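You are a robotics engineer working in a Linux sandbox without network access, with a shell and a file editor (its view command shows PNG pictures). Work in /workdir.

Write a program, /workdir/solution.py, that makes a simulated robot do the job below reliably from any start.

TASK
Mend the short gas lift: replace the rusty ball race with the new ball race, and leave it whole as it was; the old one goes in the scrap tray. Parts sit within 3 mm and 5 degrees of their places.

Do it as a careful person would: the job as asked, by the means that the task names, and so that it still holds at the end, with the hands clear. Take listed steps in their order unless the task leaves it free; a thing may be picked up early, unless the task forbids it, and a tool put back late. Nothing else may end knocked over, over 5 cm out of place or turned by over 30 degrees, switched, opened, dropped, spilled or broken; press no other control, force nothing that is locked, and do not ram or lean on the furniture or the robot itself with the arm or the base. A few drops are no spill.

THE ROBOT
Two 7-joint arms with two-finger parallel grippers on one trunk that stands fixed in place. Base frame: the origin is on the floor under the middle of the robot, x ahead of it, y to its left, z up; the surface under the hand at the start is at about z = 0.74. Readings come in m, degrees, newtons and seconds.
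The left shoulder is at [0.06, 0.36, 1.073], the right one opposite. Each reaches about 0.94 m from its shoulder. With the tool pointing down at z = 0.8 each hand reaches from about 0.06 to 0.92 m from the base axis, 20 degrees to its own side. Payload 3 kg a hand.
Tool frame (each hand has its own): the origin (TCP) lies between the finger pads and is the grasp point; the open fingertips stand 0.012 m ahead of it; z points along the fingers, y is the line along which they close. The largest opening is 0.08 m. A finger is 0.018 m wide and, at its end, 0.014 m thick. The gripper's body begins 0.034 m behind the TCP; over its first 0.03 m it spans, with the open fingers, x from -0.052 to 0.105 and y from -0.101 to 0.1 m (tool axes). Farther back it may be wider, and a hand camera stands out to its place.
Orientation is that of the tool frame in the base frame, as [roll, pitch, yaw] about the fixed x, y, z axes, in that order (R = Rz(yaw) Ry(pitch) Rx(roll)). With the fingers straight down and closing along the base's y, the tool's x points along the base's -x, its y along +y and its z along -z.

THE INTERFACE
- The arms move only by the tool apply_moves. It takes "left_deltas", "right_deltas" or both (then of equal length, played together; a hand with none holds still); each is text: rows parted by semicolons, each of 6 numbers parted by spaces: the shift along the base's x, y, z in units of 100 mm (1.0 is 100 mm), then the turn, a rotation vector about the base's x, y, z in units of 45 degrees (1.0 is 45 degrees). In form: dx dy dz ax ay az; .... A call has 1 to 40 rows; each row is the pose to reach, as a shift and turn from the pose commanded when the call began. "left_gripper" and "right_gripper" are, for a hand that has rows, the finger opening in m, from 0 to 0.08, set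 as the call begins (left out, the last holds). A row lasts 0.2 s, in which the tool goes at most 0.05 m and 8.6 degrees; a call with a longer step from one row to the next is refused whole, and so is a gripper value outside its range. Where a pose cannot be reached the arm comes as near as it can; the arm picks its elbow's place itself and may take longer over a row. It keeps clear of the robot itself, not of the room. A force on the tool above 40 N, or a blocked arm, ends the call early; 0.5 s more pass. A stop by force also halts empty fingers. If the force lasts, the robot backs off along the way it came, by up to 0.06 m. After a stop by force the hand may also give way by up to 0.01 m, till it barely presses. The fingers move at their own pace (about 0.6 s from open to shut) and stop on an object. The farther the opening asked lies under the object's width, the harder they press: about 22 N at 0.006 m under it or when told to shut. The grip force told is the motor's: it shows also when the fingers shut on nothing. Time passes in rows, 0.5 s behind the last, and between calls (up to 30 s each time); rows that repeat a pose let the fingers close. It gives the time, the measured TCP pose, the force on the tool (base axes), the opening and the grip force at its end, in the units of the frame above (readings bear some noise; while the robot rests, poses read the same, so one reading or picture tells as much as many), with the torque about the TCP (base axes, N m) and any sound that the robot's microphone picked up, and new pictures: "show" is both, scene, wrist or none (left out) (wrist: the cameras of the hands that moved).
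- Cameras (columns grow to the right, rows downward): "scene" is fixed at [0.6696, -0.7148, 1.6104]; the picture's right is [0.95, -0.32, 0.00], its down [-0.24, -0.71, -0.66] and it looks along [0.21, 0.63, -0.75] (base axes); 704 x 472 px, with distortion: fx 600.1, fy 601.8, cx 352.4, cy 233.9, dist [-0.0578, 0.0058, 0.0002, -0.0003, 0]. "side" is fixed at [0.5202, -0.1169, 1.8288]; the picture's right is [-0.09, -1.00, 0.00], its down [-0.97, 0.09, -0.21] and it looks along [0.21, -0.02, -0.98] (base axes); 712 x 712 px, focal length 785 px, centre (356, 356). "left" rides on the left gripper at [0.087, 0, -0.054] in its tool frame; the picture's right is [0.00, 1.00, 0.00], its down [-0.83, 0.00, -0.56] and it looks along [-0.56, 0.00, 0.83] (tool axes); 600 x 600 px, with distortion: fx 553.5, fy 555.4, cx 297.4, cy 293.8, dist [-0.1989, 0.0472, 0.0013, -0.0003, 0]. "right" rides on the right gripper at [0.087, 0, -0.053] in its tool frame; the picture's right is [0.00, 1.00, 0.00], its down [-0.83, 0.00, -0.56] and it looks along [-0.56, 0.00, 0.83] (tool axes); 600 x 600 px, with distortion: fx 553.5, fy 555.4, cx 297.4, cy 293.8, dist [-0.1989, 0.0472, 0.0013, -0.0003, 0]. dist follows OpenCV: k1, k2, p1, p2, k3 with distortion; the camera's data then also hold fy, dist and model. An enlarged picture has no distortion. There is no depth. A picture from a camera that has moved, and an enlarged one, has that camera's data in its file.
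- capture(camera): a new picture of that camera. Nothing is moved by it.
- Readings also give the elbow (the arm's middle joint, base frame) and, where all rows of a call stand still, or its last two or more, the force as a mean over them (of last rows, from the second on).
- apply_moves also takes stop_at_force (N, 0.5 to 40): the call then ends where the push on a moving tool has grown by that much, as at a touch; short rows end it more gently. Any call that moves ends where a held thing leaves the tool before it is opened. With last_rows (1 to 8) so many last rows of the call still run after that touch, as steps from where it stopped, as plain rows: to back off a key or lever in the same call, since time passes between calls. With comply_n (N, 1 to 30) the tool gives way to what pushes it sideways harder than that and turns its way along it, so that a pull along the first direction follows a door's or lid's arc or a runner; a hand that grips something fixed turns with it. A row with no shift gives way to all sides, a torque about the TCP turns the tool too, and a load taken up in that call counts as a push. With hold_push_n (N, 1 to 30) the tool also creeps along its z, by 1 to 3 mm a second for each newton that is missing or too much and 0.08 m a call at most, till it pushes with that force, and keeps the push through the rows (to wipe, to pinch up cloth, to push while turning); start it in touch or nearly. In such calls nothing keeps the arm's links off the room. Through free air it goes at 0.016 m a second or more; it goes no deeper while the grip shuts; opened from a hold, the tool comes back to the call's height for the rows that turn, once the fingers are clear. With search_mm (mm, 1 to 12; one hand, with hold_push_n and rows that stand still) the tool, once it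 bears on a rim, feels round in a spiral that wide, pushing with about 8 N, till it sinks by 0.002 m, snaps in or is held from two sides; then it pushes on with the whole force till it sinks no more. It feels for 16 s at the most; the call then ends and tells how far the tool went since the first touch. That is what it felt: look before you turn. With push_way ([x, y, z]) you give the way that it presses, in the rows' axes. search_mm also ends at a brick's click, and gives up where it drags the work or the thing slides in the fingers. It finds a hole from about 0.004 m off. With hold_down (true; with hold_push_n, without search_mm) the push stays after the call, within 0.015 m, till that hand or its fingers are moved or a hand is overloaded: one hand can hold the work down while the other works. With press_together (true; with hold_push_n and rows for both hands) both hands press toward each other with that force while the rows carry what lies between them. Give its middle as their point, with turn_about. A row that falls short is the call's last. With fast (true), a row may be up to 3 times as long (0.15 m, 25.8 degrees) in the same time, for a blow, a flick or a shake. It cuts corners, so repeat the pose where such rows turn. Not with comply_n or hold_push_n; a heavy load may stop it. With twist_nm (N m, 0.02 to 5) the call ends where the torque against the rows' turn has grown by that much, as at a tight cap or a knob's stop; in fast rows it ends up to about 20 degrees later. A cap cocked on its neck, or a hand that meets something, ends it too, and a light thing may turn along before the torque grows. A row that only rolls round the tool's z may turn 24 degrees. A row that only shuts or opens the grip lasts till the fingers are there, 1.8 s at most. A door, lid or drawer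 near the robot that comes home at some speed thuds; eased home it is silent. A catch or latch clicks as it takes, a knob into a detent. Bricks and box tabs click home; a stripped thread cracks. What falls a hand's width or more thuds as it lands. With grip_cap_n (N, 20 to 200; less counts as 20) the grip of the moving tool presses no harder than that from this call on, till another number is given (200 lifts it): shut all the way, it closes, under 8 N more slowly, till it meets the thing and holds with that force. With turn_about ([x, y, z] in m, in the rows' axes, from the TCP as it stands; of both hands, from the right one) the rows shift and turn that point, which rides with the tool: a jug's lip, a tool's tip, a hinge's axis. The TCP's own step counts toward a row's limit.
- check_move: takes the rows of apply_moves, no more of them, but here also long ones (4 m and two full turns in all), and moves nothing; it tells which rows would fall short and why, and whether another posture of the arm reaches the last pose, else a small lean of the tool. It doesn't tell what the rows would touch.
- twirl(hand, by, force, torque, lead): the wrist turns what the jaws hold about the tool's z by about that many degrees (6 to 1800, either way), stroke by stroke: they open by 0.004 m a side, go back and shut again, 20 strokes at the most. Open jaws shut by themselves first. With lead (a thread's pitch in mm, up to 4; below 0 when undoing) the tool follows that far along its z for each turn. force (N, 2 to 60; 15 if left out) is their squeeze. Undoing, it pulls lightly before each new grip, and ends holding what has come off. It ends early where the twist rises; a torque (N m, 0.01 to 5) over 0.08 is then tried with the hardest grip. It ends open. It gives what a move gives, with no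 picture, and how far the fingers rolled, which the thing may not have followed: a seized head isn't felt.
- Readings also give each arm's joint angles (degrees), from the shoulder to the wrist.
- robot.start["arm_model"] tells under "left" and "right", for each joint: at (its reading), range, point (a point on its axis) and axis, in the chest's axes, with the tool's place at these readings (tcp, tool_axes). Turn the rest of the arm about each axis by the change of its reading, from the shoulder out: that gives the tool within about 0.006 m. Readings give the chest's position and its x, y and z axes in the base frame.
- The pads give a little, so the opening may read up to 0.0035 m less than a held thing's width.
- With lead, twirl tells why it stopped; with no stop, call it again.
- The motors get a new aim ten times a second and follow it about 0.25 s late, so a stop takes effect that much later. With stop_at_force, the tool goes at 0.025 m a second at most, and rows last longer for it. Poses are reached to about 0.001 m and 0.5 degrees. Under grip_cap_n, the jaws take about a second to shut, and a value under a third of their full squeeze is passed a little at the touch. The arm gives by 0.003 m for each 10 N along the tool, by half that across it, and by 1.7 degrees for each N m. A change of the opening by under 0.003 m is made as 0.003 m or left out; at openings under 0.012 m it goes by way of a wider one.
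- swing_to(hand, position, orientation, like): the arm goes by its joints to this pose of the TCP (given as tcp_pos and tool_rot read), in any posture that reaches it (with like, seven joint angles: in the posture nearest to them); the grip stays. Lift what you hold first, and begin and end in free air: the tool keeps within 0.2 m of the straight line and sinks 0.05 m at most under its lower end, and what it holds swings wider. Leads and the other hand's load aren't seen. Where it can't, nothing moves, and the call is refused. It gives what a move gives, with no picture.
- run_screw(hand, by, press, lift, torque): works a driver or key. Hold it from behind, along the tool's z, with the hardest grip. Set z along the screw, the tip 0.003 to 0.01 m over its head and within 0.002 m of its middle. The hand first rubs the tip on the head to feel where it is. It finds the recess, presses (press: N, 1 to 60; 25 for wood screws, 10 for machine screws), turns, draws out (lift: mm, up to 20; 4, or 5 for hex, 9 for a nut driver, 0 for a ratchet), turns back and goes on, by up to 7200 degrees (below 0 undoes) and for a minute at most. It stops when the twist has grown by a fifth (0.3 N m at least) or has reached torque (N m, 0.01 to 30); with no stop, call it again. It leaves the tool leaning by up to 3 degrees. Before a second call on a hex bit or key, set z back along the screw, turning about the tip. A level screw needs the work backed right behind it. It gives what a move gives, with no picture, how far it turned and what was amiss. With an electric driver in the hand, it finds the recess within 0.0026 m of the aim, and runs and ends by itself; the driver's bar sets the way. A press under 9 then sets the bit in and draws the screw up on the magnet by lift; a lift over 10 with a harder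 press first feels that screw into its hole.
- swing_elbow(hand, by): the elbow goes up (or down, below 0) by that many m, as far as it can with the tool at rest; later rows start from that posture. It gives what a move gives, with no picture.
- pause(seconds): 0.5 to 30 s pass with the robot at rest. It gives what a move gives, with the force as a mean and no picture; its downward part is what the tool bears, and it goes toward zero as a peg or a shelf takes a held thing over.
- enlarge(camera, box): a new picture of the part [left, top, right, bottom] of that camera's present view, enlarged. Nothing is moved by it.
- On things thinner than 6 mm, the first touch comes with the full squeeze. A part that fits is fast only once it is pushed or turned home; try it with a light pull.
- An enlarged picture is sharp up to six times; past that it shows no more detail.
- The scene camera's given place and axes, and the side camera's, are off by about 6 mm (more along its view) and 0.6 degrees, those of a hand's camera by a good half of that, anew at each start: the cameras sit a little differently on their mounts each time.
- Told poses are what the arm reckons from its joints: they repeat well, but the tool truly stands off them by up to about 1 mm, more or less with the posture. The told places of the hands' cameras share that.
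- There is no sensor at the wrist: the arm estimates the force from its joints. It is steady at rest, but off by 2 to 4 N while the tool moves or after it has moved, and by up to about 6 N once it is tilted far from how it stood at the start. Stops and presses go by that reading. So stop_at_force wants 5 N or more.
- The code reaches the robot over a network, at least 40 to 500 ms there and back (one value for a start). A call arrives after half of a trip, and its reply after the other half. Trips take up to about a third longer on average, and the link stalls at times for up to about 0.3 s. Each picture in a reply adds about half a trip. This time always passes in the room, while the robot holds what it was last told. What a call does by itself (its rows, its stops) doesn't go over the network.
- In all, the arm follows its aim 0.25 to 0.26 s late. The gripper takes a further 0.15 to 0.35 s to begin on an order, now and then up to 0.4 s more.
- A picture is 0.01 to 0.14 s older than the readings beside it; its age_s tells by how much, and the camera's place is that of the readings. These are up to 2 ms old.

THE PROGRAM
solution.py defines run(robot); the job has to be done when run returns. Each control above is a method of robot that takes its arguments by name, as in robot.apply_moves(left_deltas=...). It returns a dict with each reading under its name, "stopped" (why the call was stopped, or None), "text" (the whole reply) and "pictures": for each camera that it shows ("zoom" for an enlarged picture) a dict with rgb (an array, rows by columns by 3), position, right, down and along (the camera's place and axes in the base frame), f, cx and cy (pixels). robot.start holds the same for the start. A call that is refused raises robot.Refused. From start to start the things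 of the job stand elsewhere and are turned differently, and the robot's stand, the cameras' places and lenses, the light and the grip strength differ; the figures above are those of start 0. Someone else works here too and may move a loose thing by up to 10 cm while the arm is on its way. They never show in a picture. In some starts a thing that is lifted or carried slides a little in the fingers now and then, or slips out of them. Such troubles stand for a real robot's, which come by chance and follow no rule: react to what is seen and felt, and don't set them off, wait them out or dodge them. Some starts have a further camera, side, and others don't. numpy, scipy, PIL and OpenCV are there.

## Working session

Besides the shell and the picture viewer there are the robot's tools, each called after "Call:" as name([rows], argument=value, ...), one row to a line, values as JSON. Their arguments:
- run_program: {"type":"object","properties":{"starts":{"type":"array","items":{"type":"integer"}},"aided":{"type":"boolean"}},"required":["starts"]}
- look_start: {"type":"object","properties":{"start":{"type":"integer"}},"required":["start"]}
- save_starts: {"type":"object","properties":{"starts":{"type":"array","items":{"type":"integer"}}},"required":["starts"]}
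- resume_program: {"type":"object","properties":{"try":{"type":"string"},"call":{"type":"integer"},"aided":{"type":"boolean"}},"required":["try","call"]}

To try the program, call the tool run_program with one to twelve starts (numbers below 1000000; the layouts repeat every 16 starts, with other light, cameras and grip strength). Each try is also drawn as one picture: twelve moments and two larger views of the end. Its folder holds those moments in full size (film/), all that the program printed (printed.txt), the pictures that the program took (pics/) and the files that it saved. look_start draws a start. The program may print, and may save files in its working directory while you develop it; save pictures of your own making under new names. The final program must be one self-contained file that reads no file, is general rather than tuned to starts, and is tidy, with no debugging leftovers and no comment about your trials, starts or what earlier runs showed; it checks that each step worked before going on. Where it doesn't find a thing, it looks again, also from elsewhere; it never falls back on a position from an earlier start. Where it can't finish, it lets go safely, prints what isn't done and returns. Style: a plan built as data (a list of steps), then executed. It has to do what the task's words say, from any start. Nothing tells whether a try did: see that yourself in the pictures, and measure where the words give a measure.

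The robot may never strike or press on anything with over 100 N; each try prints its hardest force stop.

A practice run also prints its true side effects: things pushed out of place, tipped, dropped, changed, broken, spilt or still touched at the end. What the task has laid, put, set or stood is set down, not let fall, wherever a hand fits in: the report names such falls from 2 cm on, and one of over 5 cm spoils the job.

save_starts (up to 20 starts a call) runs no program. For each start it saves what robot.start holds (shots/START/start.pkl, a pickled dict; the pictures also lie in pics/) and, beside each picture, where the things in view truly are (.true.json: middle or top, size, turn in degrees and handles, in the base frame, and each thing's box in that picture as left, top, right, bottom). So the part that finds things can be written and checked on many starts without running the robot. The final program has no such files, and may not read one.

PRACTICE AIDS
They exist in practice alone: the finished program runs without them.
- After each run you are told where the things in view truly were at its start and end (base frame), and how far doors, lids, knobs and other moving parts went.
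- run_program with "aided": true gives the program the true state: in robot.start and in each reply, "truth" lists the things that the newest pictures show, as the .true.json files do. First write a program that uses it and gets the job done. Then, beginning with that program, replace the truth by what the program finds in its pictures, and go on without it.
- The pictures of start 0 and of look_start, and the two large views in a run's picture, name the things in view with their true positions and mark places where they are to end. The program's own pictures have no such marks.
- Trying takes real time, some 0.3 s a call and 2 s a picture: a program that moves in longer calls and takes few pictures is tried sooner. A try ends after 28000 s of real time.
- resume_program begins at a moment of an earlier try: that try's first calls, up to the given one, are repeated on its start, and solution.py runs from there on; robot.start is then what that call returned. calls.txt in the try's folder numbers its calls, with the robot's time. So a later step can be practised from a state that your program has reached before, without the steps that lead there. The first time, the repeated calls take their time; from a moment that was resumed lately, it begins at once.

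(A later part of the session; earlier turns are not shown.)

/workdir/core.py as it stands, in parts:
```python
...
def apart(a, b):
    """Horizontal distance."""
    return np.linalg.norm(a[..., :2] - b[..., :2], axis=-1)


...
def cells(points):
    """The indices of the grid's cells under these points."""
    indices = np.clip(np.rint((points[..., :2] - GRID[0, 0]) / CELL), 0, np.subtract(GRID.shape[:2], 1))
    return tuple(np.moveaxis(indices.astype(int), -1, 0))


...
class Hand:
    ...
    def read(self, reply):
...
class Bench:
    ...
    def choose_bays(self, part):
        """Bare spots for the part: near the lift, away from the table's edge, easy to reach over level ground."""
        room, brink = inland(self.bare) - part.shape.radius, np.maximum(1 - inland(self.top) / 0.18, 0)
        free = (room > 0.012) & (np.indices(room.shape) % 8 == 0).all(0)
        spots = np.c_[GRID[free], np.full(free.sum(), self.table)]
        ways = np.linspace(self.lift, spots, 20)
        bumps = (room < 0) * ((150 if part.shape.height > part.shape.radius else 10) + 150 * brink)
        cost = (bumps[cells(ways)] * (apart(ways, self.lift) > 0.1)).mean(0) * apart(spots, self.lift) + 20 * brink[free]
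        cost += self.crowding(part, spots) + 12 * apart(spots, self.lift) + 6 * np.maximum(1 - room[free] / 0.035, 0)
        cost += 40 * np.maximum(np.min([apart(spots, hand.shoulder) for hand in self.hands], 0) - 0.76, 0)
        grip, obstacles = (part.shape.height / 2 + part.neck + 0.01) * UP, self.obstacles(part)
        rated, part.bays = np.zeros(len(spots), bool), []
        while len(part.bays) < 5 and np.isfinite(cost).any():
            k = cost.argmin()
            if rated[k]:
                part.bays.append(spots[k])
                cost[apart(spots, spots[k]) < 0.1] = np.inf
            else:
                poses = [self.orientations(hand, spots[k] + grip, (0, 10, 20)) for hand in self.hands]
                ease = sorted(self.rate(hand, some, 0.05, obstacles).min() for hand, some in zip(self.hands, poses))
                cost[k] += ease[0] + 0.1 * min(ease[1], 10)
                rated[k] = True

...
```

View /workdir/v/a.png

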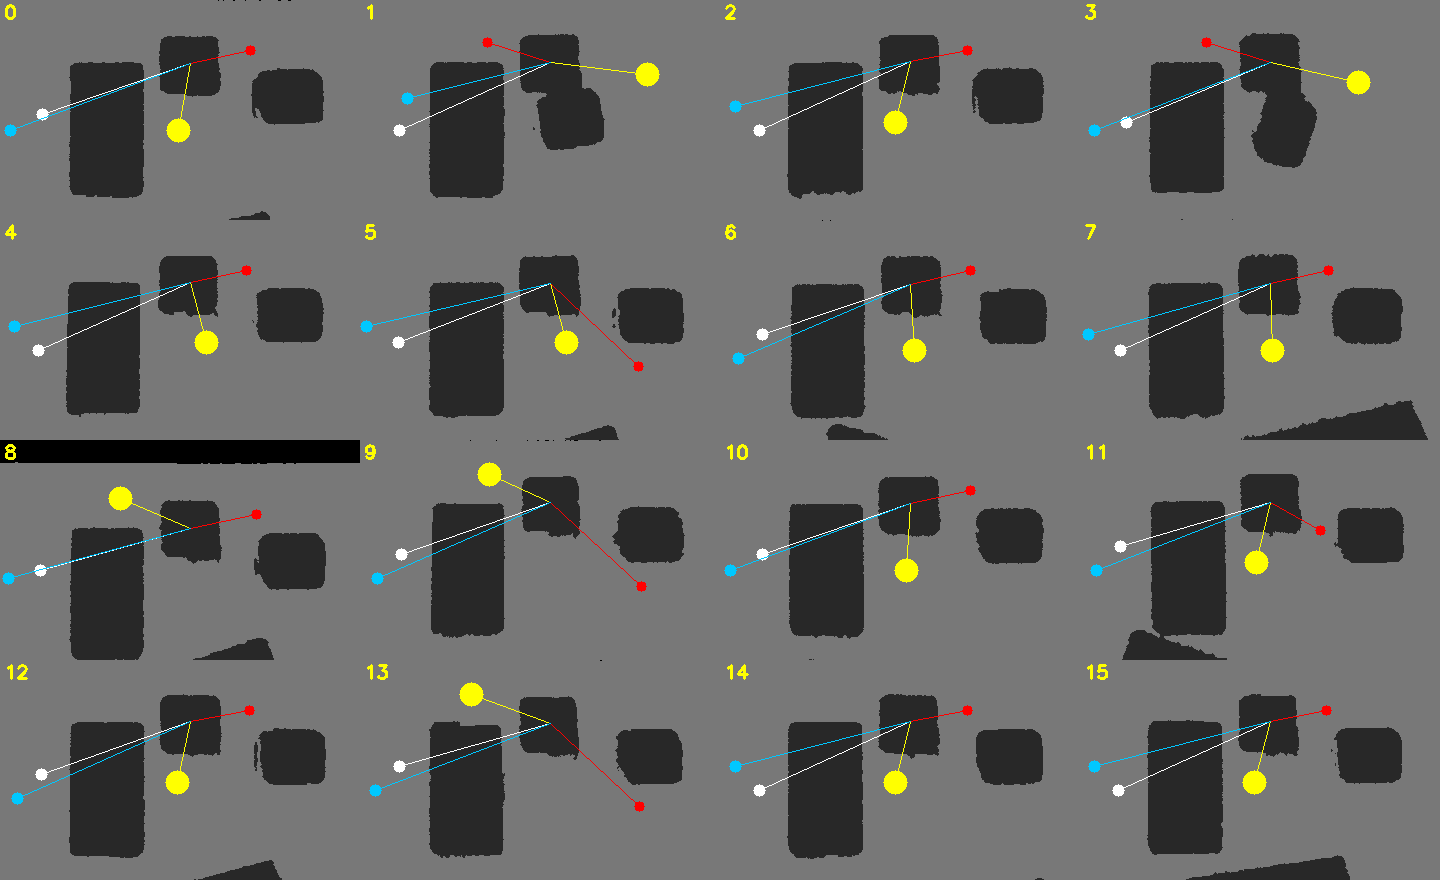

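```bash
cd /workdir && python3 - <<'EOF'
s=open('core.py').read()
def rep(a,b,n=1):
    global s
    assert s.count(a)==n,(s.count(a),a)
    s=s.replace(a,b)
rep('''        bumps = (room < 0) * ((150 if part.shape.height > part.shape.radius else 10) + 150 * brink)
        cost = (bumps[cells(ways)] * (apart(ways, self.lift) > 0.1)).mean(0) * apart(spots, self.lift) + 20 * brink[free]
''','''        rolls = part.shape.height > part.shape.radius
        bumps = (room < 0) * (150 * brink + (150 if rolls else 10))
        cost = (bumps[cells(ways)] * (apart(ways, self.lift) > 0.1)).mean(0) * apart(spots, self.lift)
        cost += (32 if part.neck else 12) * brink[free]
''')
open('core.py','w').write(s)
EOF
python3 t21.py
```

```text
0 [ 0.67 -0.12] [-3 12] [ 10 -30] [13 -2] [ 13 -36] | r0/0>60/0:0 r60/0>0/0:0 r0/0>15/0:0 r15/0>14/0:-1 l0/0>0/0:1 r0/15>15/15:6 r-15/0>15/0:0 r15/0>15/0:-1 r15/0>15/0:-1 r60/0>15/0:-0
1 [0.66 0.03] [ -6 -13] [ 14 -30] [ 4 18] [  9 -35] | r0/0>0/0:-0 r0/0>0/0:-1 l0/0>0/0:-1 r0/0>0/0:-1 l-60/-20>75/-20:9 r0/0>0/0:1 r0/0>0/0:-1 l-15/0>-30/0:0 r0/0>0/0:-1 l-45/0>-30/0:-0
2 [ 0.66 -0.02] [-2 11] [ 14 -30] [12 -3] [  9 -35] | l0/0>-29/0:0 r0/0>0/0:-1 r0/5>29/5:2 r30/0>30/0:-1 l-30/0>-29/0:-1 r14/15>30/15:7 r0/0>30/0:0 r29/5>30/5:0 r29/0>30/0:-1 l-29/0>-30/0:-1
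3 [0.66 0.08] [ -4 -13] [ 12 -29] [ 4 18] [ 14 -35] | l0/0>-44/0:-0 r0/0>0/0:-1 l-45/0>-44/0:-0 r0/0>0/0:-1 l-30/-20>75/-20:9 r14/20>30/20:6 r0/0>30/0:0 l-14/0>-30/0:0 r30/0>30/0:-1 r30/0>30/0:-1
4 [ 0.66 -0.02] [-4 13] [ 14 -30] [12  3] [  9 -35] | r0/0>45/0:-0 r45/0>45/0:-0 l-29/10>-30/10:3 r45/0>0/0:-0 l-29/0>-14/0:0 r44/0>0/0:0 r0/0>0/0:-1 l-15/5>-14/5:2 r0/0>0/0:-1 l-14/0>-14/0:-1
5 [0.67 0.08] [17 18] [ 12 -30] [12  3] [  9 -37] | l0/5>0/5:1 r0/0>0/0:-1 l0/0>-14/0:0 r0/0>0/0:-1 l-14/0>-15/0:-1 r15/10>30/10:3 r0/0>30/0:0 l-14/0>-14/0:-1 r30/0>30/0:-1 l-15/5>-14/5:1
6 [ 0.67 -0.03] [-3 12] [ 10 -30] [13  1] [ 15 -34] | l0/0>-29/0:0 r0/0>0/0:-1 r30/10>30/10:4 r30/0>0/0:0 l-30/0>-30/0:-1 r0/0>0/0:-1 r0/0>0/0:-1 r30/10>30/10:4 r0/0>30/0:0 l-29/0>-30/0:-1
7 [ 0.67 -0.07] [-3 12] [ 13 -30] [13  0] [ 10 -36] | l0/0>-30/0:0 r0/0>0/0:-1 r0/5>30/5:2 r30/0>29/0:-1 l-29/0>-29/0:-1 r30/0>30/0:-1 r29/0>30/0:-1 r30/5>30/5:1 r30/0>30/0:-1 l-30/0>-29/0:-1
8 [0.72 0.07] [-3 13] [  8 -30] [ -4 -14] [ 10 -36] | l0/0>-15/0:-0 r30/5>0/5:1 l-15/0>-15/0:2 r30/5>0/5:1 l-15/0>-14/0:-1 r15/15>30/15:6 r30/10>30/10:2 l-15/0>-15/0:-1 r29/5>30/5:1 l-15/0>-15/0:-1
9 [0.66 0.02] [-2 12] [ 10 -30] [14  4] [ 15 -35] | l0/0>-29/0:0 r0/0>0/0:-1 l-29/5>-29/5:1 r0/0>0/0:-1 l-29/0>-30/0:-1 r15/20>30/20:7 r0/0>30/0:0 l-29/5>-29/5:1 r30/0>30/0:-1 l-29/0>-29/0:-1
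10 [ 0.67 -0.12] [-3 12] [ 10 -30] [13 -1] [ 13 -36] | r0/0>60/0:0 r59/0>0/0:0 r0/0>30/0:1 r29/0>29/0:-1 l0/0>0/0:1 r30/0>29/0:-1 r29/0>29/0:-1 r30/0>29/0:-0 r29/0>29/0:-1 r60/0>29/0:-0
11 [ 0.66 -0.07] [-2 12] [  9 -30] [12 -3] [ 14 -35] | l0/0>-30/0:0 r0/0>0/0:-1 r0/0>15/0:0 r15/0>14/0:-1 l-30/0>-30/0:-1 r15/0>15/0:-1 r14/0>15/0:-1 r15/0>15/0:-1 r15/0>15/0:-1 l-30/0>-30/0:-1
12 [ 0.66 -0.03] [-2 12] [ 11 -30] [12 -3] [ 15 -35] | l0/0>-30/0:0 r0/0>0/0:-1 r0/5>30/5:2 r30/0>30/0:-1 l-30/0>-30/0:-1 r14/15>30/15:5 r0/0>30/0:0 r30/5>30/5:0 r30/0>30/0:-1 l-30/0>-30/0:-1
13 [0.67 0.03] [ -4 -13] [  9 -30] [13  3] [ 13 -35] | r0/0>30/0:-0 r29/0>30/0:-1 l0/5>-14/5:3 r29/0>30/0:-1 l-14/0>-15/0:-1 r30/0>29/0:-1 r30/0>29/0:-1 l-14/5>-14/5:2 r30/0>29/0:-1 r30/0>29/0:-1
14 [ 0.66 -0.02] [-2 11] [ 14 -30] [12 -3] [  9 -35] | l0/0>-29/0:0 r0/0>0/0:-1 r0/5>29/5:2 r30/0>30/0:-1 l-30/0>-30/0:-1 r30/0>30/0:-1 r30/0>30/0:-1 r29/5>30/5:0 r29/0>30/0:-1 l-29/0>-30/0:-1
15 [ 0.66 -0.02] [-4 13] [ 14 -30] [12 -3] [  9 -35] | r0/0>45/0:-0 r44/0>44/0:-0 r44/5>45/5:1 r44/0>0/0:-0 l0/0>0/0:-1 r14/15>29/15:5 r0/0>29/0:0 r30/5>29/5:0 r29/0>29/0:-1 r45/0>29/0:-1
```

```bash
cd /workdir && ls && wc -l core.py && cat build.sh
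```

```text
aided1.py
build.sh
cam.py
core.py
core_v1.py
core_v2.py
core_v3.py
core_v4.py
core_v5.py
data.py
dbg.py
fuzz.py
fuzz2.py
harness.py
lg.sh
lib0.py
mont.py
padX.npy
pics
runs
shots
solution.py
start0
t1.py
t10.py
t11.py
t12.py
t13.py
t14.py
t15.py
t16.py
t17.py
t18.py
t19.py
t2.py
t20.py
t21.py
t3.py
t4.py
t5.py
t6.py
t7.py
t8.py
t9.py
v
vis.py
vw.py
1289 core.py
#!/bin/sh
cat core.py harness.py "$@" > solution.py && python3 -c "import ast;ast.parse(open('solution.py').read())"
```

```bash
cd /workdir && sed -n 1,520p core.py
```

```text
"""Mend the short gas lift: exchange its rusty ball race for the new one and build it up again.

PLAN, at the end of the file, lists the steps. Most of them bring one part to one place: find the part
with a hand camera, choose a grasp that keeps the whole arm clear, carry it, set it down by touch and
look whether it is there. If it is not, the part is searched for and the step starts over.

Lengths are metres, angles degrees. A pose is (x, y, z, yaw, tilt, roll); with all angles zero the
fingers point down, and a positive tilt points them away from the hand's camera.
"""
from contextlib import contextmanager, suppress
from dataclasses import dataclass, field
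from itertools import chain, islice

import cv2
import numpy as np
from scipy import ndimage
from scipy.spatial import cKDTree
from scipy.spatial.transform import Rotation

UP = np.array([0.0, 0.0, 1.0])
DOWN = np.diag([-1.0, 1.0, -1.0])


class Setback(Exception):
    """Something did not go as meant; the step starts over."""


class Stuck(Exception):
    """The step cannot be done."""


def unit(v):
    return v / np.maximum(np.linalg.norm(v, axis=-1, keepdims=True), 1e-12)


def dot(a, b):
    return (a * b).sum(-1, keepdims=True)


def wrap(angle, period=360):
    return (angle + period / 2) % period - period / 2


def level(yaw):
    """The horizontal direction with this yaw."""
    return np.array([np.cos(np.radians(yaw)), np.sin(np.radians(yaw)), 0.0])


def bearing(v):
    return np.degrees(np.arctan2(v[1], v[0]))


def apart(a, b):
    """Horizontal distance."""
    return np.linalg.norm(a[..., :2] - b[..., :2], axis=-1)


def frames(poses):
    return Rotation.from_euler("ZYX", poses[..., 3:] * [1, -1, 1], degrees=True).as_matrix() @ DOWN


def raised(poses, by):
    return poses + np.multiply.outer(by, [0, 0, 1, 0, 0, 0])


def alike(a, b):
    """Whether two poses differ by no more than a small correction."""
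    return np.linalg.norm(a[:3] - b[:3]) < 0.008 and np.abs(wrap(a[3:] - b[3:])).max() < 6


# ---------------------------------------------------------------- pictures

CELL = 0.002
GRID = np.stack(np.meshgrid(np.arange(0.4, 1.1, CELL), np.arange(-0.9, 0.9, CELL), indexing="ij"), -1)
SMOOTH, SHARP = 0.013, 0.035    # limits for the change of log brightness per pixel
FAIR_MATCH, GOOD_MATCH, CLEAR_MATCH = 0.35, 0.45, 0.62
COLOUR_WEIGHTS = np.array([1.0, 1.0, 0.35])


def cells(points):
    """The indices of the grid's cells under these points."""
    indices = np.clip(np.rint((points[..., :2] - GRID[0, 0]) / CELL), 0, np.subtract(GRID.shape[:2], 1))
    return tuple(np.moveaxis(indices.astype(int), -1, 0))


def inland(area):
    """How far each cell of the grid lies inside an area."""
    return ndimage.distance_transform_edt(area) * CELL


class View:
    """A picture together with the camera that took it."""

    def __init__(self, picture, shift=0.0, white=0.0):
        self.rgb = np.ascontiguousarray(picture["rgb"]).astype(np.float32)
        self.eye = np.array(picture["position"], float) + shift
        self.axes = np.array([picture[k] for k in ("right", "down", "along")], float)
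        self.focal = np.array([picture["f"], picture.get("fy", picture["f"])], float)
        self.centre = np.array([picture["cx"], picture["cy"]], float)
        self.dist = np.array(picture.get("dist", np.zeros(5)), float)
        self.white = white
        self.fields = {}

    def pixels(self, points):
        local = (points - self.eye) @ self.axes.T
        flat = local[..., :2] / np.maximum(local[..., 2:], 1e-3)
        if self.dist.any():
            k1, k2, p1, p2, k3 = self.dist
            x, y = flat[..., :1], flat[..., 1:]
            r2 = np.minimum(x * x + y * y, 1.2)
            flat = flat * (1 + r2 * (k1 + r2 * (k2 + r2 * k3)) + 2 * (p1 * y + p2 * x)) + r2 * [p2, p1]
        return flat * self.focal + self.centre

    def overhead(self, image, z, grid=GRID):
        """A map of the picture, as it lies on the level z."""
        at = self.pixels(np.dstack([grid, np.full(grid.shape[:2], z)]))
        return cv2.remap(image.astype(np.float32), np.clip(at, -9, 9999).astype(np.float32), None, cv2.INTER_LINEAR)

    def colours(self):
        """Redness, blueness and brightness of each pixel, as log ratios to the table's."""
        r, g, b = np.moveaxis(np.log(cv2.GaussianBlur(self.rgb, (0, 0), 1.5) + 8), 2, 0)
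        return np.dstack([r - g, b - g, (r + g + b) / 3]) - self.white

    def likeness(self, colour):
        return np.exp(-(((self.colours() - colour) * COLOUR_WEIGHTS / 0.28) ** 2).sum(2))

    def roughness(self):
        image = cv2.GaussianBlur(np.log(self.rgb + 20), (0, 0), 1.2)
        return np.sqrt(sum(cv2.Sobel(image, cv2.CV_32F, k, 1 - k) ** 2 for k in (0, 1)).mean(2)) / 8

    def silhouette(self, shape, middle, axis):
        points = shape.outline(self.eye, middle[None], axis[None])[0][0]
        hull = cv2.convexHull(np.clip(self.pixels(points), -9999, 9999).astype(np.int32))
        return cv2.fillConvexPoly(np.zeros(self.rgb.shape[:2], np.uint8), hull, 1) > 0

    def edges(self, blur):
        """Thin edges as doubled-angle vectors, spread over blur pixels."""
        if not self.fields:
            image = cv2.GaussianBlur(np.sqrt(self.rgb + 4), (0, 0), 1.1)
            gx, gy = (cv2.Sobel(image, cv2.CV_32F, k, 1 - k) for k in (1, 0))
            way = np.dstack([(gx * gx - gy * gy).sum(2), 2 * (gx * gy).sum(2)])
            power = np.linalg.norm(way, axis=2)
            angle = np.arctan2(way[..., 1], way[..., 0]) / 2
            rows, columns = np.indices(power.shape, dtype=np.float32)
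            ridge = np.ones(power.shape, bool)
            for sign in (-1, 1):
                beside = cv2.remap(power, columns + sign * np.cos(angle), rows + sign * np.sin(angle), cv2.INTER_LINEAR)
                ridge &= power >= beside
            self.fields[0] = way * (ridge / (power + 15 * np.median(power) + 1e-3))[..., None]
        if blur not in self.fields:
            self.fields[blur] = cv2.GaussianBlur(self.fields[0], (0, 0), blur) * blur * 2.5
        return self.fields[blur]

    def match(self, points, tangents, weights, blur):
        """How well each outline lies on the picture's edges, from about 0 to 1; some of it may be out of the picture."""
        at = self.pixels(points)
        inside = weights * ((at > 0) & (at < self.rgb.shape[1::-1])).all(2)
        u, v = np.moveaxis(unit(self.pixels(points + 1e-4 * tangents) - at), 2, 0)
        found = cv2.remap(self.edges(blur), at.astype(np.float32), None, cv2.INTER_LINEAR)
        along = found[..., 0] * (v * v - u * u) - 2 * found[..., 1] * u * v
        return (np.minimum(along, 1.0) * inside).sum(1) / np.maximum(inside.sum(1), 0.7 * weights.sum(1) + 1e-9)


def best_fit(view, outline, start, spread, tries=1200):
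    """Search the parameters of outline() within start +- spread, coarse to fine; returns them and their match."""
    random = np.random.default_rng(0)
    start, spread = np.array(start, float), np.array(spread, float)
    points, _, weights = outline(np.vstack([start, start + 0.01 * np.diag(spread)]))
    at = view.pixels(points[:, weights[0] > 0])
    motion = (100 * (at[1:] - at[0])).reshape(len(start), -1)
    pull = motion @ motion.T / (2 * at.shape[1])
    spans = np.sqrt(np.abs(np.linalg.eigvalsh(pull)))
    ladder = [b for b in (16, 10, 6, 4) if np.maximum(2.4 * spans / b, 1).prod() > tries] + [2.5, 1.6]
    crowd = random.uniform(-1, 1, (tries, len(start)))
    for blur, step in [(b, b) for b in ladder for _ in range(2)] + [(1.2, s) for s in (1.2, 0.8, 0.5, 0.3, 0.2, 0.1)]:
        batches = np.array_split(crowd, len(crowd) // 400 + 1)
        score = np.concatenate([view.match(*outline(start + batch * spread), blur) for batch in batches])
        keep, rest = [], crowd[np.argsort(-score)]
        while len(rest) and len(keep) < 16:
            keep.append(rest[0])
            rest = rest[(((rest - rest[0]) @ pull) * (rest - rest[0])).sum(1) > (0.7 * step) ** 2]
        scatter = np.linalg.cholesky(np.linalg.inv(pull / (0.45 * step) ** 2 + 9 * np.eye(len(start))))
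        parents = np.vstack([np.repeat(keep, 14, 0), np.repeat(keep[:2], 30, 0)])
        crowd = np.clip(np.vstack([keep, parents + random.normal(size=parents.shape) @ scatter.T]), -1.3, 1.3)
    return start + keep[0] * spread, float(score.max())


class Shape:
    """A body of revolution; its profile (radius, height in mm) runs outward over the top, down and back in."""

    def __init__(self, profile):
        profile = np.array(profile, float) / 1000
        self.bores = [profile[half, 0].min() for half in (profile[:, 1] >= 0, profile[:, 1] < 0)]
        self.radius, self.height = profile[:, 0].max(), np.ptp(profile[:, 1])
        sides = unit(np.diff(profile, axis=0))
        normals = np.c_[-sides[:, 1], sides[:, 0]]
        rows = []
        for k, (r, z) in enumerate(profile[1:-1]):
            count = int(np.clip(r * 3000, 16, 44))
            for angle in (np.arange(count) + 0.5) * 2 * np.pi / count:
                rows.append([r, z, np.cos(angle), np.sin(angle), *normals[k], *normals[k + 1]])
        self.rims = np.array(rows).T
        self.inner = np.minimum(self.rims[4], self.rims[6]) < 0
        wall = profile[profile[:, 0] == self.radius, 1]
        self.wall = np.linspace(wall.min(), wall.max(), int(np.clip(np.ptp(wall) * 600, 3, 14)) + 2)[1:-1]

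    def depth(self, axis):
        """How far its lowest point lies under its middle."""
        upright = np.minimum(np.abs(axis[..., 2]), 1)
        return self.height / 2 * upright + self.radius * np.sqrt(1 - upright ** 2)

    def outline(self, eye, middles, axes):
        """Points, tangents and visibility of the edges, for many poses at once."""
        high = dot(eye - middles, axes)
        toward = eye - middles - high * axes + 1e-9
        far = np.linalg.norm(toward, axis=1, keepdims=True)
        turns = np.stack([toward / far, np.cross(axes, toward / far), axes], 1)
        r, z, c, s, nr1, nz1, nr2, nz2 = self.rims
        out, rise = far * c - r, high - z
        seen = (nr1 * out + nz1 * rise > 0) | (nr2 * out + nz2 * rise > 0)
        sunk = np.maximum((np.sign(high) * (self.height / 2 - 0.001) - z) / rise, 0)
        through = np.hypot(r * c + sunk * (far - r * c), r * s * (1 - sunk)) < np.where(high > 0, *self.bores) + 1e-4
        points, tangents = [np.c_[r * c, r * s, z] @ turns], [np.c_[-s, c, 0 * z] @ turns]
        weights = [seen & (~self.inner | (sunk == 0) | through)]
        graze = np.minimum(self.radius / far, 1)
        for sign in (-1, 1):
            foot = self.radius * (graze * turns[:, 0] + sign * np.sqrt(1 - graze ** 2) * turns[:, 1])
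            points.append(foot[:, None] + self.wall[:, None] * axes[:, None])
            tangents.append(np.repeat(axes[:, None], len(self.wall), 1))
            weights.append(np.repeat(graze < 0.6, len(self.wall), 1))
        return np.hstack(points) + middles[:, None], np.hstack(tangents), np.hstack(weights).astype(float)

    def shows_an_end(self, view, sighting):
        sight = view.eye - sighting.middle
        return abs(sight @ sighting.axis) - self.height / 2 > 0.2 * np.linalg.norm(sight)

    def wrong_way_round(self, view, sighting):
        """Whether the bore in the end that is in sight is clearly that of the other end."""
        both = self.outline(view.eye, np.array([sighting.middle] * 2), np.array([sighting.axis, -sighting.axis]))
        points, tangents, weights = (values[:, np.flatnonzero(self.inner)] for values in both)
        this, other = np.where(weights.any(1), view.match(points, tangents, weights, 2.5), 0.2)
        return self.shows_an_end(view, sighting) and other > this + 0.08


@dataclass
class Sighting:
    middle: np.ndarray
    axis: np.ndarray
    match: float


def locate(view, shape, middle, axis, shift, lean=0.0):
    """Fit a shape near a guess. It is taken to lean away from the guess only where that matches clearly better."""
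    side = unit(np.cross(axis, [0.3, 0.9, 0.1]))
    sides = np.array([side, np.cross(axis, side)])

    def pose(p):
        return p[..., :3], unit(axis + p[..., 3:] @ sides)

    best = None
    for slope in sorted({0.0, lean}):
        spread = [*np.broadcast_to(shift, 3), slope, slope]
        found, match = best_fit(view, lambda p: shape.outline(view.eye, *pose(p)), [*middle, 0, 0], spread)
        if best is None or match > best.match + 0.03:
            best = Sighting(*pose(found), match)
    return best


def strokes(lines):
    """Points and tangents along straight edges, each given by its two ends."""
    starts, ways = lines[:, :1], lines[:, 1:] - lines[:, :1]
    points = starts + np.linspace(0.15, 0.85, 9)[:, None] * ways
    return points.reshape(-1, 3), np.repeat(unit(ways[:, 0]), 9, 0)


def fit_edges(view, lines, shift, turn=0.0):
    """Shift straight edges, and turn them about the vertical, onto the picture; returns shift, turn and match."""
    points, tangents = strokes(lines)
    middle = points.mean(0)

    def outline(p):
        turns = Rotation.from_euler("z", -p[:, 3:], degrees=True).as_matrix()
        return (points - middle) @ turns + middle + p[:, None, :3], tangents @ turns, np.ones((len(p), len(points)))

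    found, match = best_fit(view, outline, np.zeros(4), [*shift, turn])
    return found[:3], found[3], match


# ---------------------------------------------------------------- the things of the job

def ring(radius, height, edge=0.52, bore=5.35, mouth=0.8):
    h = height / 2
    half = [(bore, h - mouth), (bore + mouth, h), (radius - edge, h), (radius, h - edge)]
    lower = [(r, -z) for r, z in half[::-1]]
    return Shape([lower[-1], *half, *lower, half[0]])


WASHER, RACE = ring(13.6, 7.08), ring(12.8, 6.92)
CAP = Shape([(0, 7.5), (9.5, 7.5), (11, 6), (11, 3.5), (11, -7.2), (10.7, -7.5), (6, -7.5), (5.2, -6.7), (5.2, 3)])
TUBE = Shape([(5.7, 48.5), (5.7, 51.5), (6.9, 52.7), (24.65, 52.7), (24.95, 52.4), (24.95, -52.2), (23.7, -52.7),
              (17.7, -52.7), (14.7, -50), (14.7, -35)])
COLUMN = Shape([(0, 92), (16, 92), (16, -92), (0, -92)])
ROD_TIP = Shape([(0, 0), (3.4, 0), (5, -1.6), (5, -10)])
ROD_HEIGHT, PLATE_HEIGHT = 0.183, 0.012
TRAY_HALF, TRAY_HEIGHT, TRAY_FLOOR = np.array([0.054, 0.0415]), 0.026, 0.004
COLOURS = {"red": (0.9, -0.1, -0.55), "blue": (-0.25, 0.33, -0.55), "green": (-0.55, -0.45, -0.45),
           "rust": (0.38, -0.3, -0.15), "steel": (0.04, -0.06, -0.3), "black": (0.05, -0.05, -1.2)}


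@dataclass(eq=False)
class Part:
    shape: Shape
    colour: str
    seat: float                 # height of its middle over the table when it sits on the rod
    neck: float = 0.0           # how far from its middle, along its axis, the fingers take it
    reversible: bool = False    # both faces are alike
    middle: np.ndarray = None
    axis: np.ndarray = field(default_factory=UP.copy)
    lost: bool = True           # if so, middle is only where it was last known to be
    bays: list = None           # good places on the table for it, the best first
    shunned: list = field(default_factory=list)
    sure = True

    def distance(self, points):
        """From the part, or from the space under it."""
        off = np.maximum(points - self.middle, [-np.inf, -np.inf, 0])
        along = dot(off, self.axis)
        beside = np.linalg.norm(off - along * self.axis, axis=-1) - self.shape.radius
        return np.hypot(np.maximum(np.abs(along[..., 0]) - self.shape.height / 2, 0), np.maximum(beside, 0))

    def spine(self):
        """Distances along its axis at which balls of its radius make up the part."""
        return np.linspace(-1, 1, 3) * max(self.shape.height / 2 - self.shape.radius / 2, 0)

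    def seen_at(self, sighting):
        flip = self.reversible and sighting.axis[2] < 0
        self.middle, self.axis, self.lost = sighting.middle, -sighting.axis if flip else sighting.axis, False

    @contextmanager
    def trying(self, hand, pose):
        """Remember a pose that ends in a setback, so that another one is preferred next time."""
        try:
            yield
        except Setback:
            self.shunned.append((hand, pose))
            raise

    def dislike(self, hand, poses):
        """A cost for each of the poses that is like one that has failed."""
        cost = np.zeros(len(poses))
        for other, pose in self.shunned:
            similar = (np.abs(wrap(poses[:, 3] - pose[3], 180)) < 20) & (np.abs(poses[:, 4] - pose[4]) < 8)
            cost += 6 * (similar & (apart(poses, pose) < 0.01) & (other is hand))
        return cost

    def failures(self):
        """How often it was reached for in vain where it is now."""
        return sum(apart(pose, self.middle) < 0.01 + self.neck for _, pose in self.shunned)

    def fit(self, view, middle, axis, shift):
        """Fit the part near a guess, turning it end for end if the bore in sight says so."""
        sighting = locate(view, self.shape, middle, axis, shift, 0.3)
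        if not self.reversible and self.shape.wrong_way_round(view, sighting):
            sighting = locate(view, self.shape, sighting.middle, -sighting.axis, 0.003, 0.15)
        return sighting

    def has_colour(self, view, sighting):
        inside = view.silhouette(self.shape, sighting.middle, sighting.axis)
        if not inside.any():
            return False
        colour = np.median(view.colours()[inside], 0)
        off = {name: np.linalg.norm((colour - c) * COLOUR_WEIGHTS) for name, c in COLOURS.items()}
        return off[self.colour] < min(off.values()) + 0.08

    def best_of(self, view, sightings, enough):
        """The best sighting with the part's colour inside, if any is fair; none is tried after one that is enough."""
        best, least = None, FAIR_MATCH
        for sighting in sightings:
            if sighting.match > least and self.has_colour(view, sighting):
                best, least = sighting, sighting.match + 0.02
                if sighting.match > enough:
                    break
        return best


def make_parts():
    return {"cap": Part(CAP, "red", 0.1805),
            "top washer": Part(WASHER, "steel", 0.1685, reversible=True),
            "tube": Part(TUBE, "black", 0.112, neck=0.045),
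            "upper washer": Part(WASHER, "steel", 0.1575, reversible=True),
            "rusty race": Part(RACE, "rust", 0.150, reversible=True),
            "new race": Part(RACE, "green", 0.150, reversible=True)}


class Obstacle:
    """Round posts that stand on the table. One that is not sure is avoided only where that is easy."""

    def __init__(self, points, radius, top, sure=True):
        self.tree = cKDTree(np.atleast_2d(points)[:, :2])
        self.radius, self.top, self.sure = radius, top, sure

    def distance(self, points):
        beside = self.tree.query(points[..., :2], distance_upper_bound=0.15)[0] - self.radius
        return np.hypot(np.clip(beside, 0, 1), np.maximum(points[..., 2] - self.top, 0))


# ---------------------------------------------------------------- a hand and its arm

PAD = np.array([[8.64, 9.47, 9.6], [6.85, 0.99, 10.78], [8.77, 9.38, -5.85], [12.95, 8.0, -6.22], [-8.13, 7.97, -6.22],
                [-9.0, 0.08, -5.55], [-8.79, -0.08, 1.2]])[[[0, 1], [0, 2], [3, 4], [4, 5], [5, 6]]] / 1000
FINGER = np.array([*[(x, y, 0.009, 0.003) for x in (-0.006, 0, 0.006) for y in (-0.002, 0.004, 0.011)],
                   (0, 0.009, -0.004, 0.011), (0, 0.016, -0.022, 0.014)])
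GRIPPER = np.array([*[(0, y, -0.064, 0.031) for y in (-0.072, -0.036, 0, 0.036, 0.072)],
                    (0, -0.086, -0.048, 0.016), (0, 0.086, -0.048, 0.016), (-0.034, 0, -0.062, 0.022),
                    (0.093, 0, -0.064, 0.02), (0.06, 0, -0.085, 0.018), (0, 0, -0.125, 0.05), (0, 0, -0.2, 0.06)])
FOREARM = np.array([*[(back, 0, 0.062) for back in (0, 0.06, 0.12, 0.18, 0.25)],
                    *[(back, 0.07, 0.058) for back in (0, 0.06, 0.12)]])
FINGERS = 2 * len(FINGER)
UPPER_ARM, LOWER_ARM, FLANGE, WRIST_OFFSET, ELBOW_OFFSET = 0.3266, 0.3928, 0.207, 0.088, 0.0825
FULL_REACH = 0.712    # from the shoulder to the wrist
BRISK, CARRYING, GENTLE = (0.035, 0.03), (0.012, 0.02), (0.004, 0.004)    # steps across and upward per row


def fingertip(poses):
    """The way from the TCP to the lowest edge of the fingertips."""
    turns = frames(poses)
    return 0.012 * turns[..., 2] + 0.0075 * np.sign(np.round(poses[..., 4:5])) * turns[..., 0]


class Hand:
    def __init__(self, robot, side, sounds):
        self.robot, self.side, self.sounds = robot, side, sounds
        self.sign = 1 if side == "left" else -1
        self.shoulder = np.add(robot.start["chest position"], robot.start["arm_model"][side]["point"][0])
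        self.rest = np.array([0.45, 0.38 * self.sign, 1.15, 0, 0, 0])
        self.load = self.hold = self.white = None    # the part held, its sighting in the tool frame, the table's colour
        self.read(robot.start)
        self.easy_joints = self.joints
        self.lens = View(robot.start["pictures"][side])
        self.lens.eye, self.lens.axes = (self.lens.eye - self.pose[:3]) @ self.frame, self.lens.axes @ self.frame
        self.camera_shift, self.camera_match = np.zeros(3), 0.0

    def unwound(self, yaw, point):
        """The same yaw, counted within the range of the last joint."""
        middle = bearing(point - self.shoulder) - 45 * self.sign
        return middle + wrap(yaw - middle)

    def read(self, reply):
        position = np.array(reply[self.side + "_tcp_pos"], float)
        self.frame = Rotation.from_euler("xyz", reply[self.side + "_tool_rot"], degrees=True).as_matrix()
        yaw, pitch, roll = Rotation.from_matrix(self.frame @ DOWN).as_euler("ZYX", degrees=True)
        self.pose = np.r_[position, self.unwound(yaw, position), -pitch, roll]
        self.force = np.array(reply[self.side + "_contact_force"], float)
        self.opening = float(reply[self.side + "_grip_width"])
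        self.joints = list(reply[self.side + "_joint angles"])
        self.stopped = reply.get("stopped")
        self.sounds.append(str(reply.get("heard", "")))
        if self.load and (self.opening < 2 * self.load.shape.radius - 0.007 or "left the tool" in str(self.stopped)):
            self.load.middle, self.load.lost, self.load = position, True, None
            raise Setback("the part slipped out of the fingers")

    def send(self, rows, opening=None, touch=None):
        order = {self.side + "_deltas": "; ".join(" ".join(f"{v:.5f}" for v in row) for row in rows)}
        if opening is not None:
            order[self.side + "_gripper"] = float(np.clip(opening, 0, 0.08))
        if touch:
            order["stop_at_force"] = touch
        self.read(self.robot.apply_moves(**order))

    def follow(self, *legs, pace=BRISK, opening=None, touch=None):
        """Move along legs, each a pose or a line of poses. With touch (N), stop there and tell whether it came."""
        poses = [self.pose]
        for leg in legs:
            line = np.vstack([poses[-1], leg])
            step = np.abs(np.diff(line, axis=0))
            needs = np.max([np.hypot(step[:, 0], step[:, 1]) / pace[0], step[:, 2] / pace[1], step[:, 3:].sum(1) / 7], 0)
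            clock = np.r_[0, np.cumsum(needs + 1e-9)]
            times = np.linspace(0, clock[-1], int(np.ceil(clock[-1])) + 1)[1:]
            poses += list(np.transpose([np.interp(times, clock, column) for column in line.T]))
        for first in range(1, len(poses), 40):
            some = np.array(poses[first:first + 40])
            turns = Rotation.from_matrix(frames(some) @ self.frame.T).as_rotvec(degrees=True)
            self.send(np.c_[(some[:, :3] - self.pose[:3]) * 10, turns / 45], opening, touch)
            if self.stopped and touch:
                return True
            if self.stopped or not alike(self.pose, some[-1]):
                raise Setback("the arm did not get where it was sent")
        return False

    def nudge(self, rise):
        """Shift the arm's aim up or down, whatever it bears on."""
        count = int(np.ceil(abs(rise) / 0.01))
        self.send([[0, 0, 10 * rise * (k + 1) / count, 0, 0, 0] for k in range(count)])

    def straighten(self):
        """If the upper arm has wound itself far round or the wrist has flipped, swing to rest in an easy posture."""
        if abs(self.joints[2]) > (90 if self.load else 45) or self.joints[5] < 5:
            self.nudge(max(1.05 - self.pose[2], 0.01))
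            self.read(self.robot.swing_to(hand=self.side, position=self.rest[:3].tolist(), orientation=[180, 0, 180],
                                          like=self.easy_joints))

    def grip(self, opening):
        self.send(np.zeros((1, 6)), opening)
        if abs(self.opening - opening) > 0.003:
            self.send(np.zeros((2, 6)))

    def look(self, target=None, half=0.045):
        """The hand camera's whole picture, or an enlarged one of the space round a target."""
        if target is None:
            picture = self.robot.capture(camera=self.side)["pictures"][self.side]
        else:
            local = (target - self.pose[:3]) @ self.frame - self.camera_shift
            width = len(self.lens.rgb)
            size = int(np.clip(self.lens.focal[0] * half / np.linalg.norm(local - self.lens.eye), 50, width // 2))
            u, v = (int(k) for k in np.clip(self.lens.pixels(local), size, width - size))
            picture = self.robot.enlarge(camera=self.side, box=[u - size, v - size, u + size, v + size])["pictures"]["zoom"]
        if self.white is None:
            self.white = np.median(View(picture).colours()[:400], (0, 1))
        return View(picture, self.frame @ self.camera_shift, self.white)
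```

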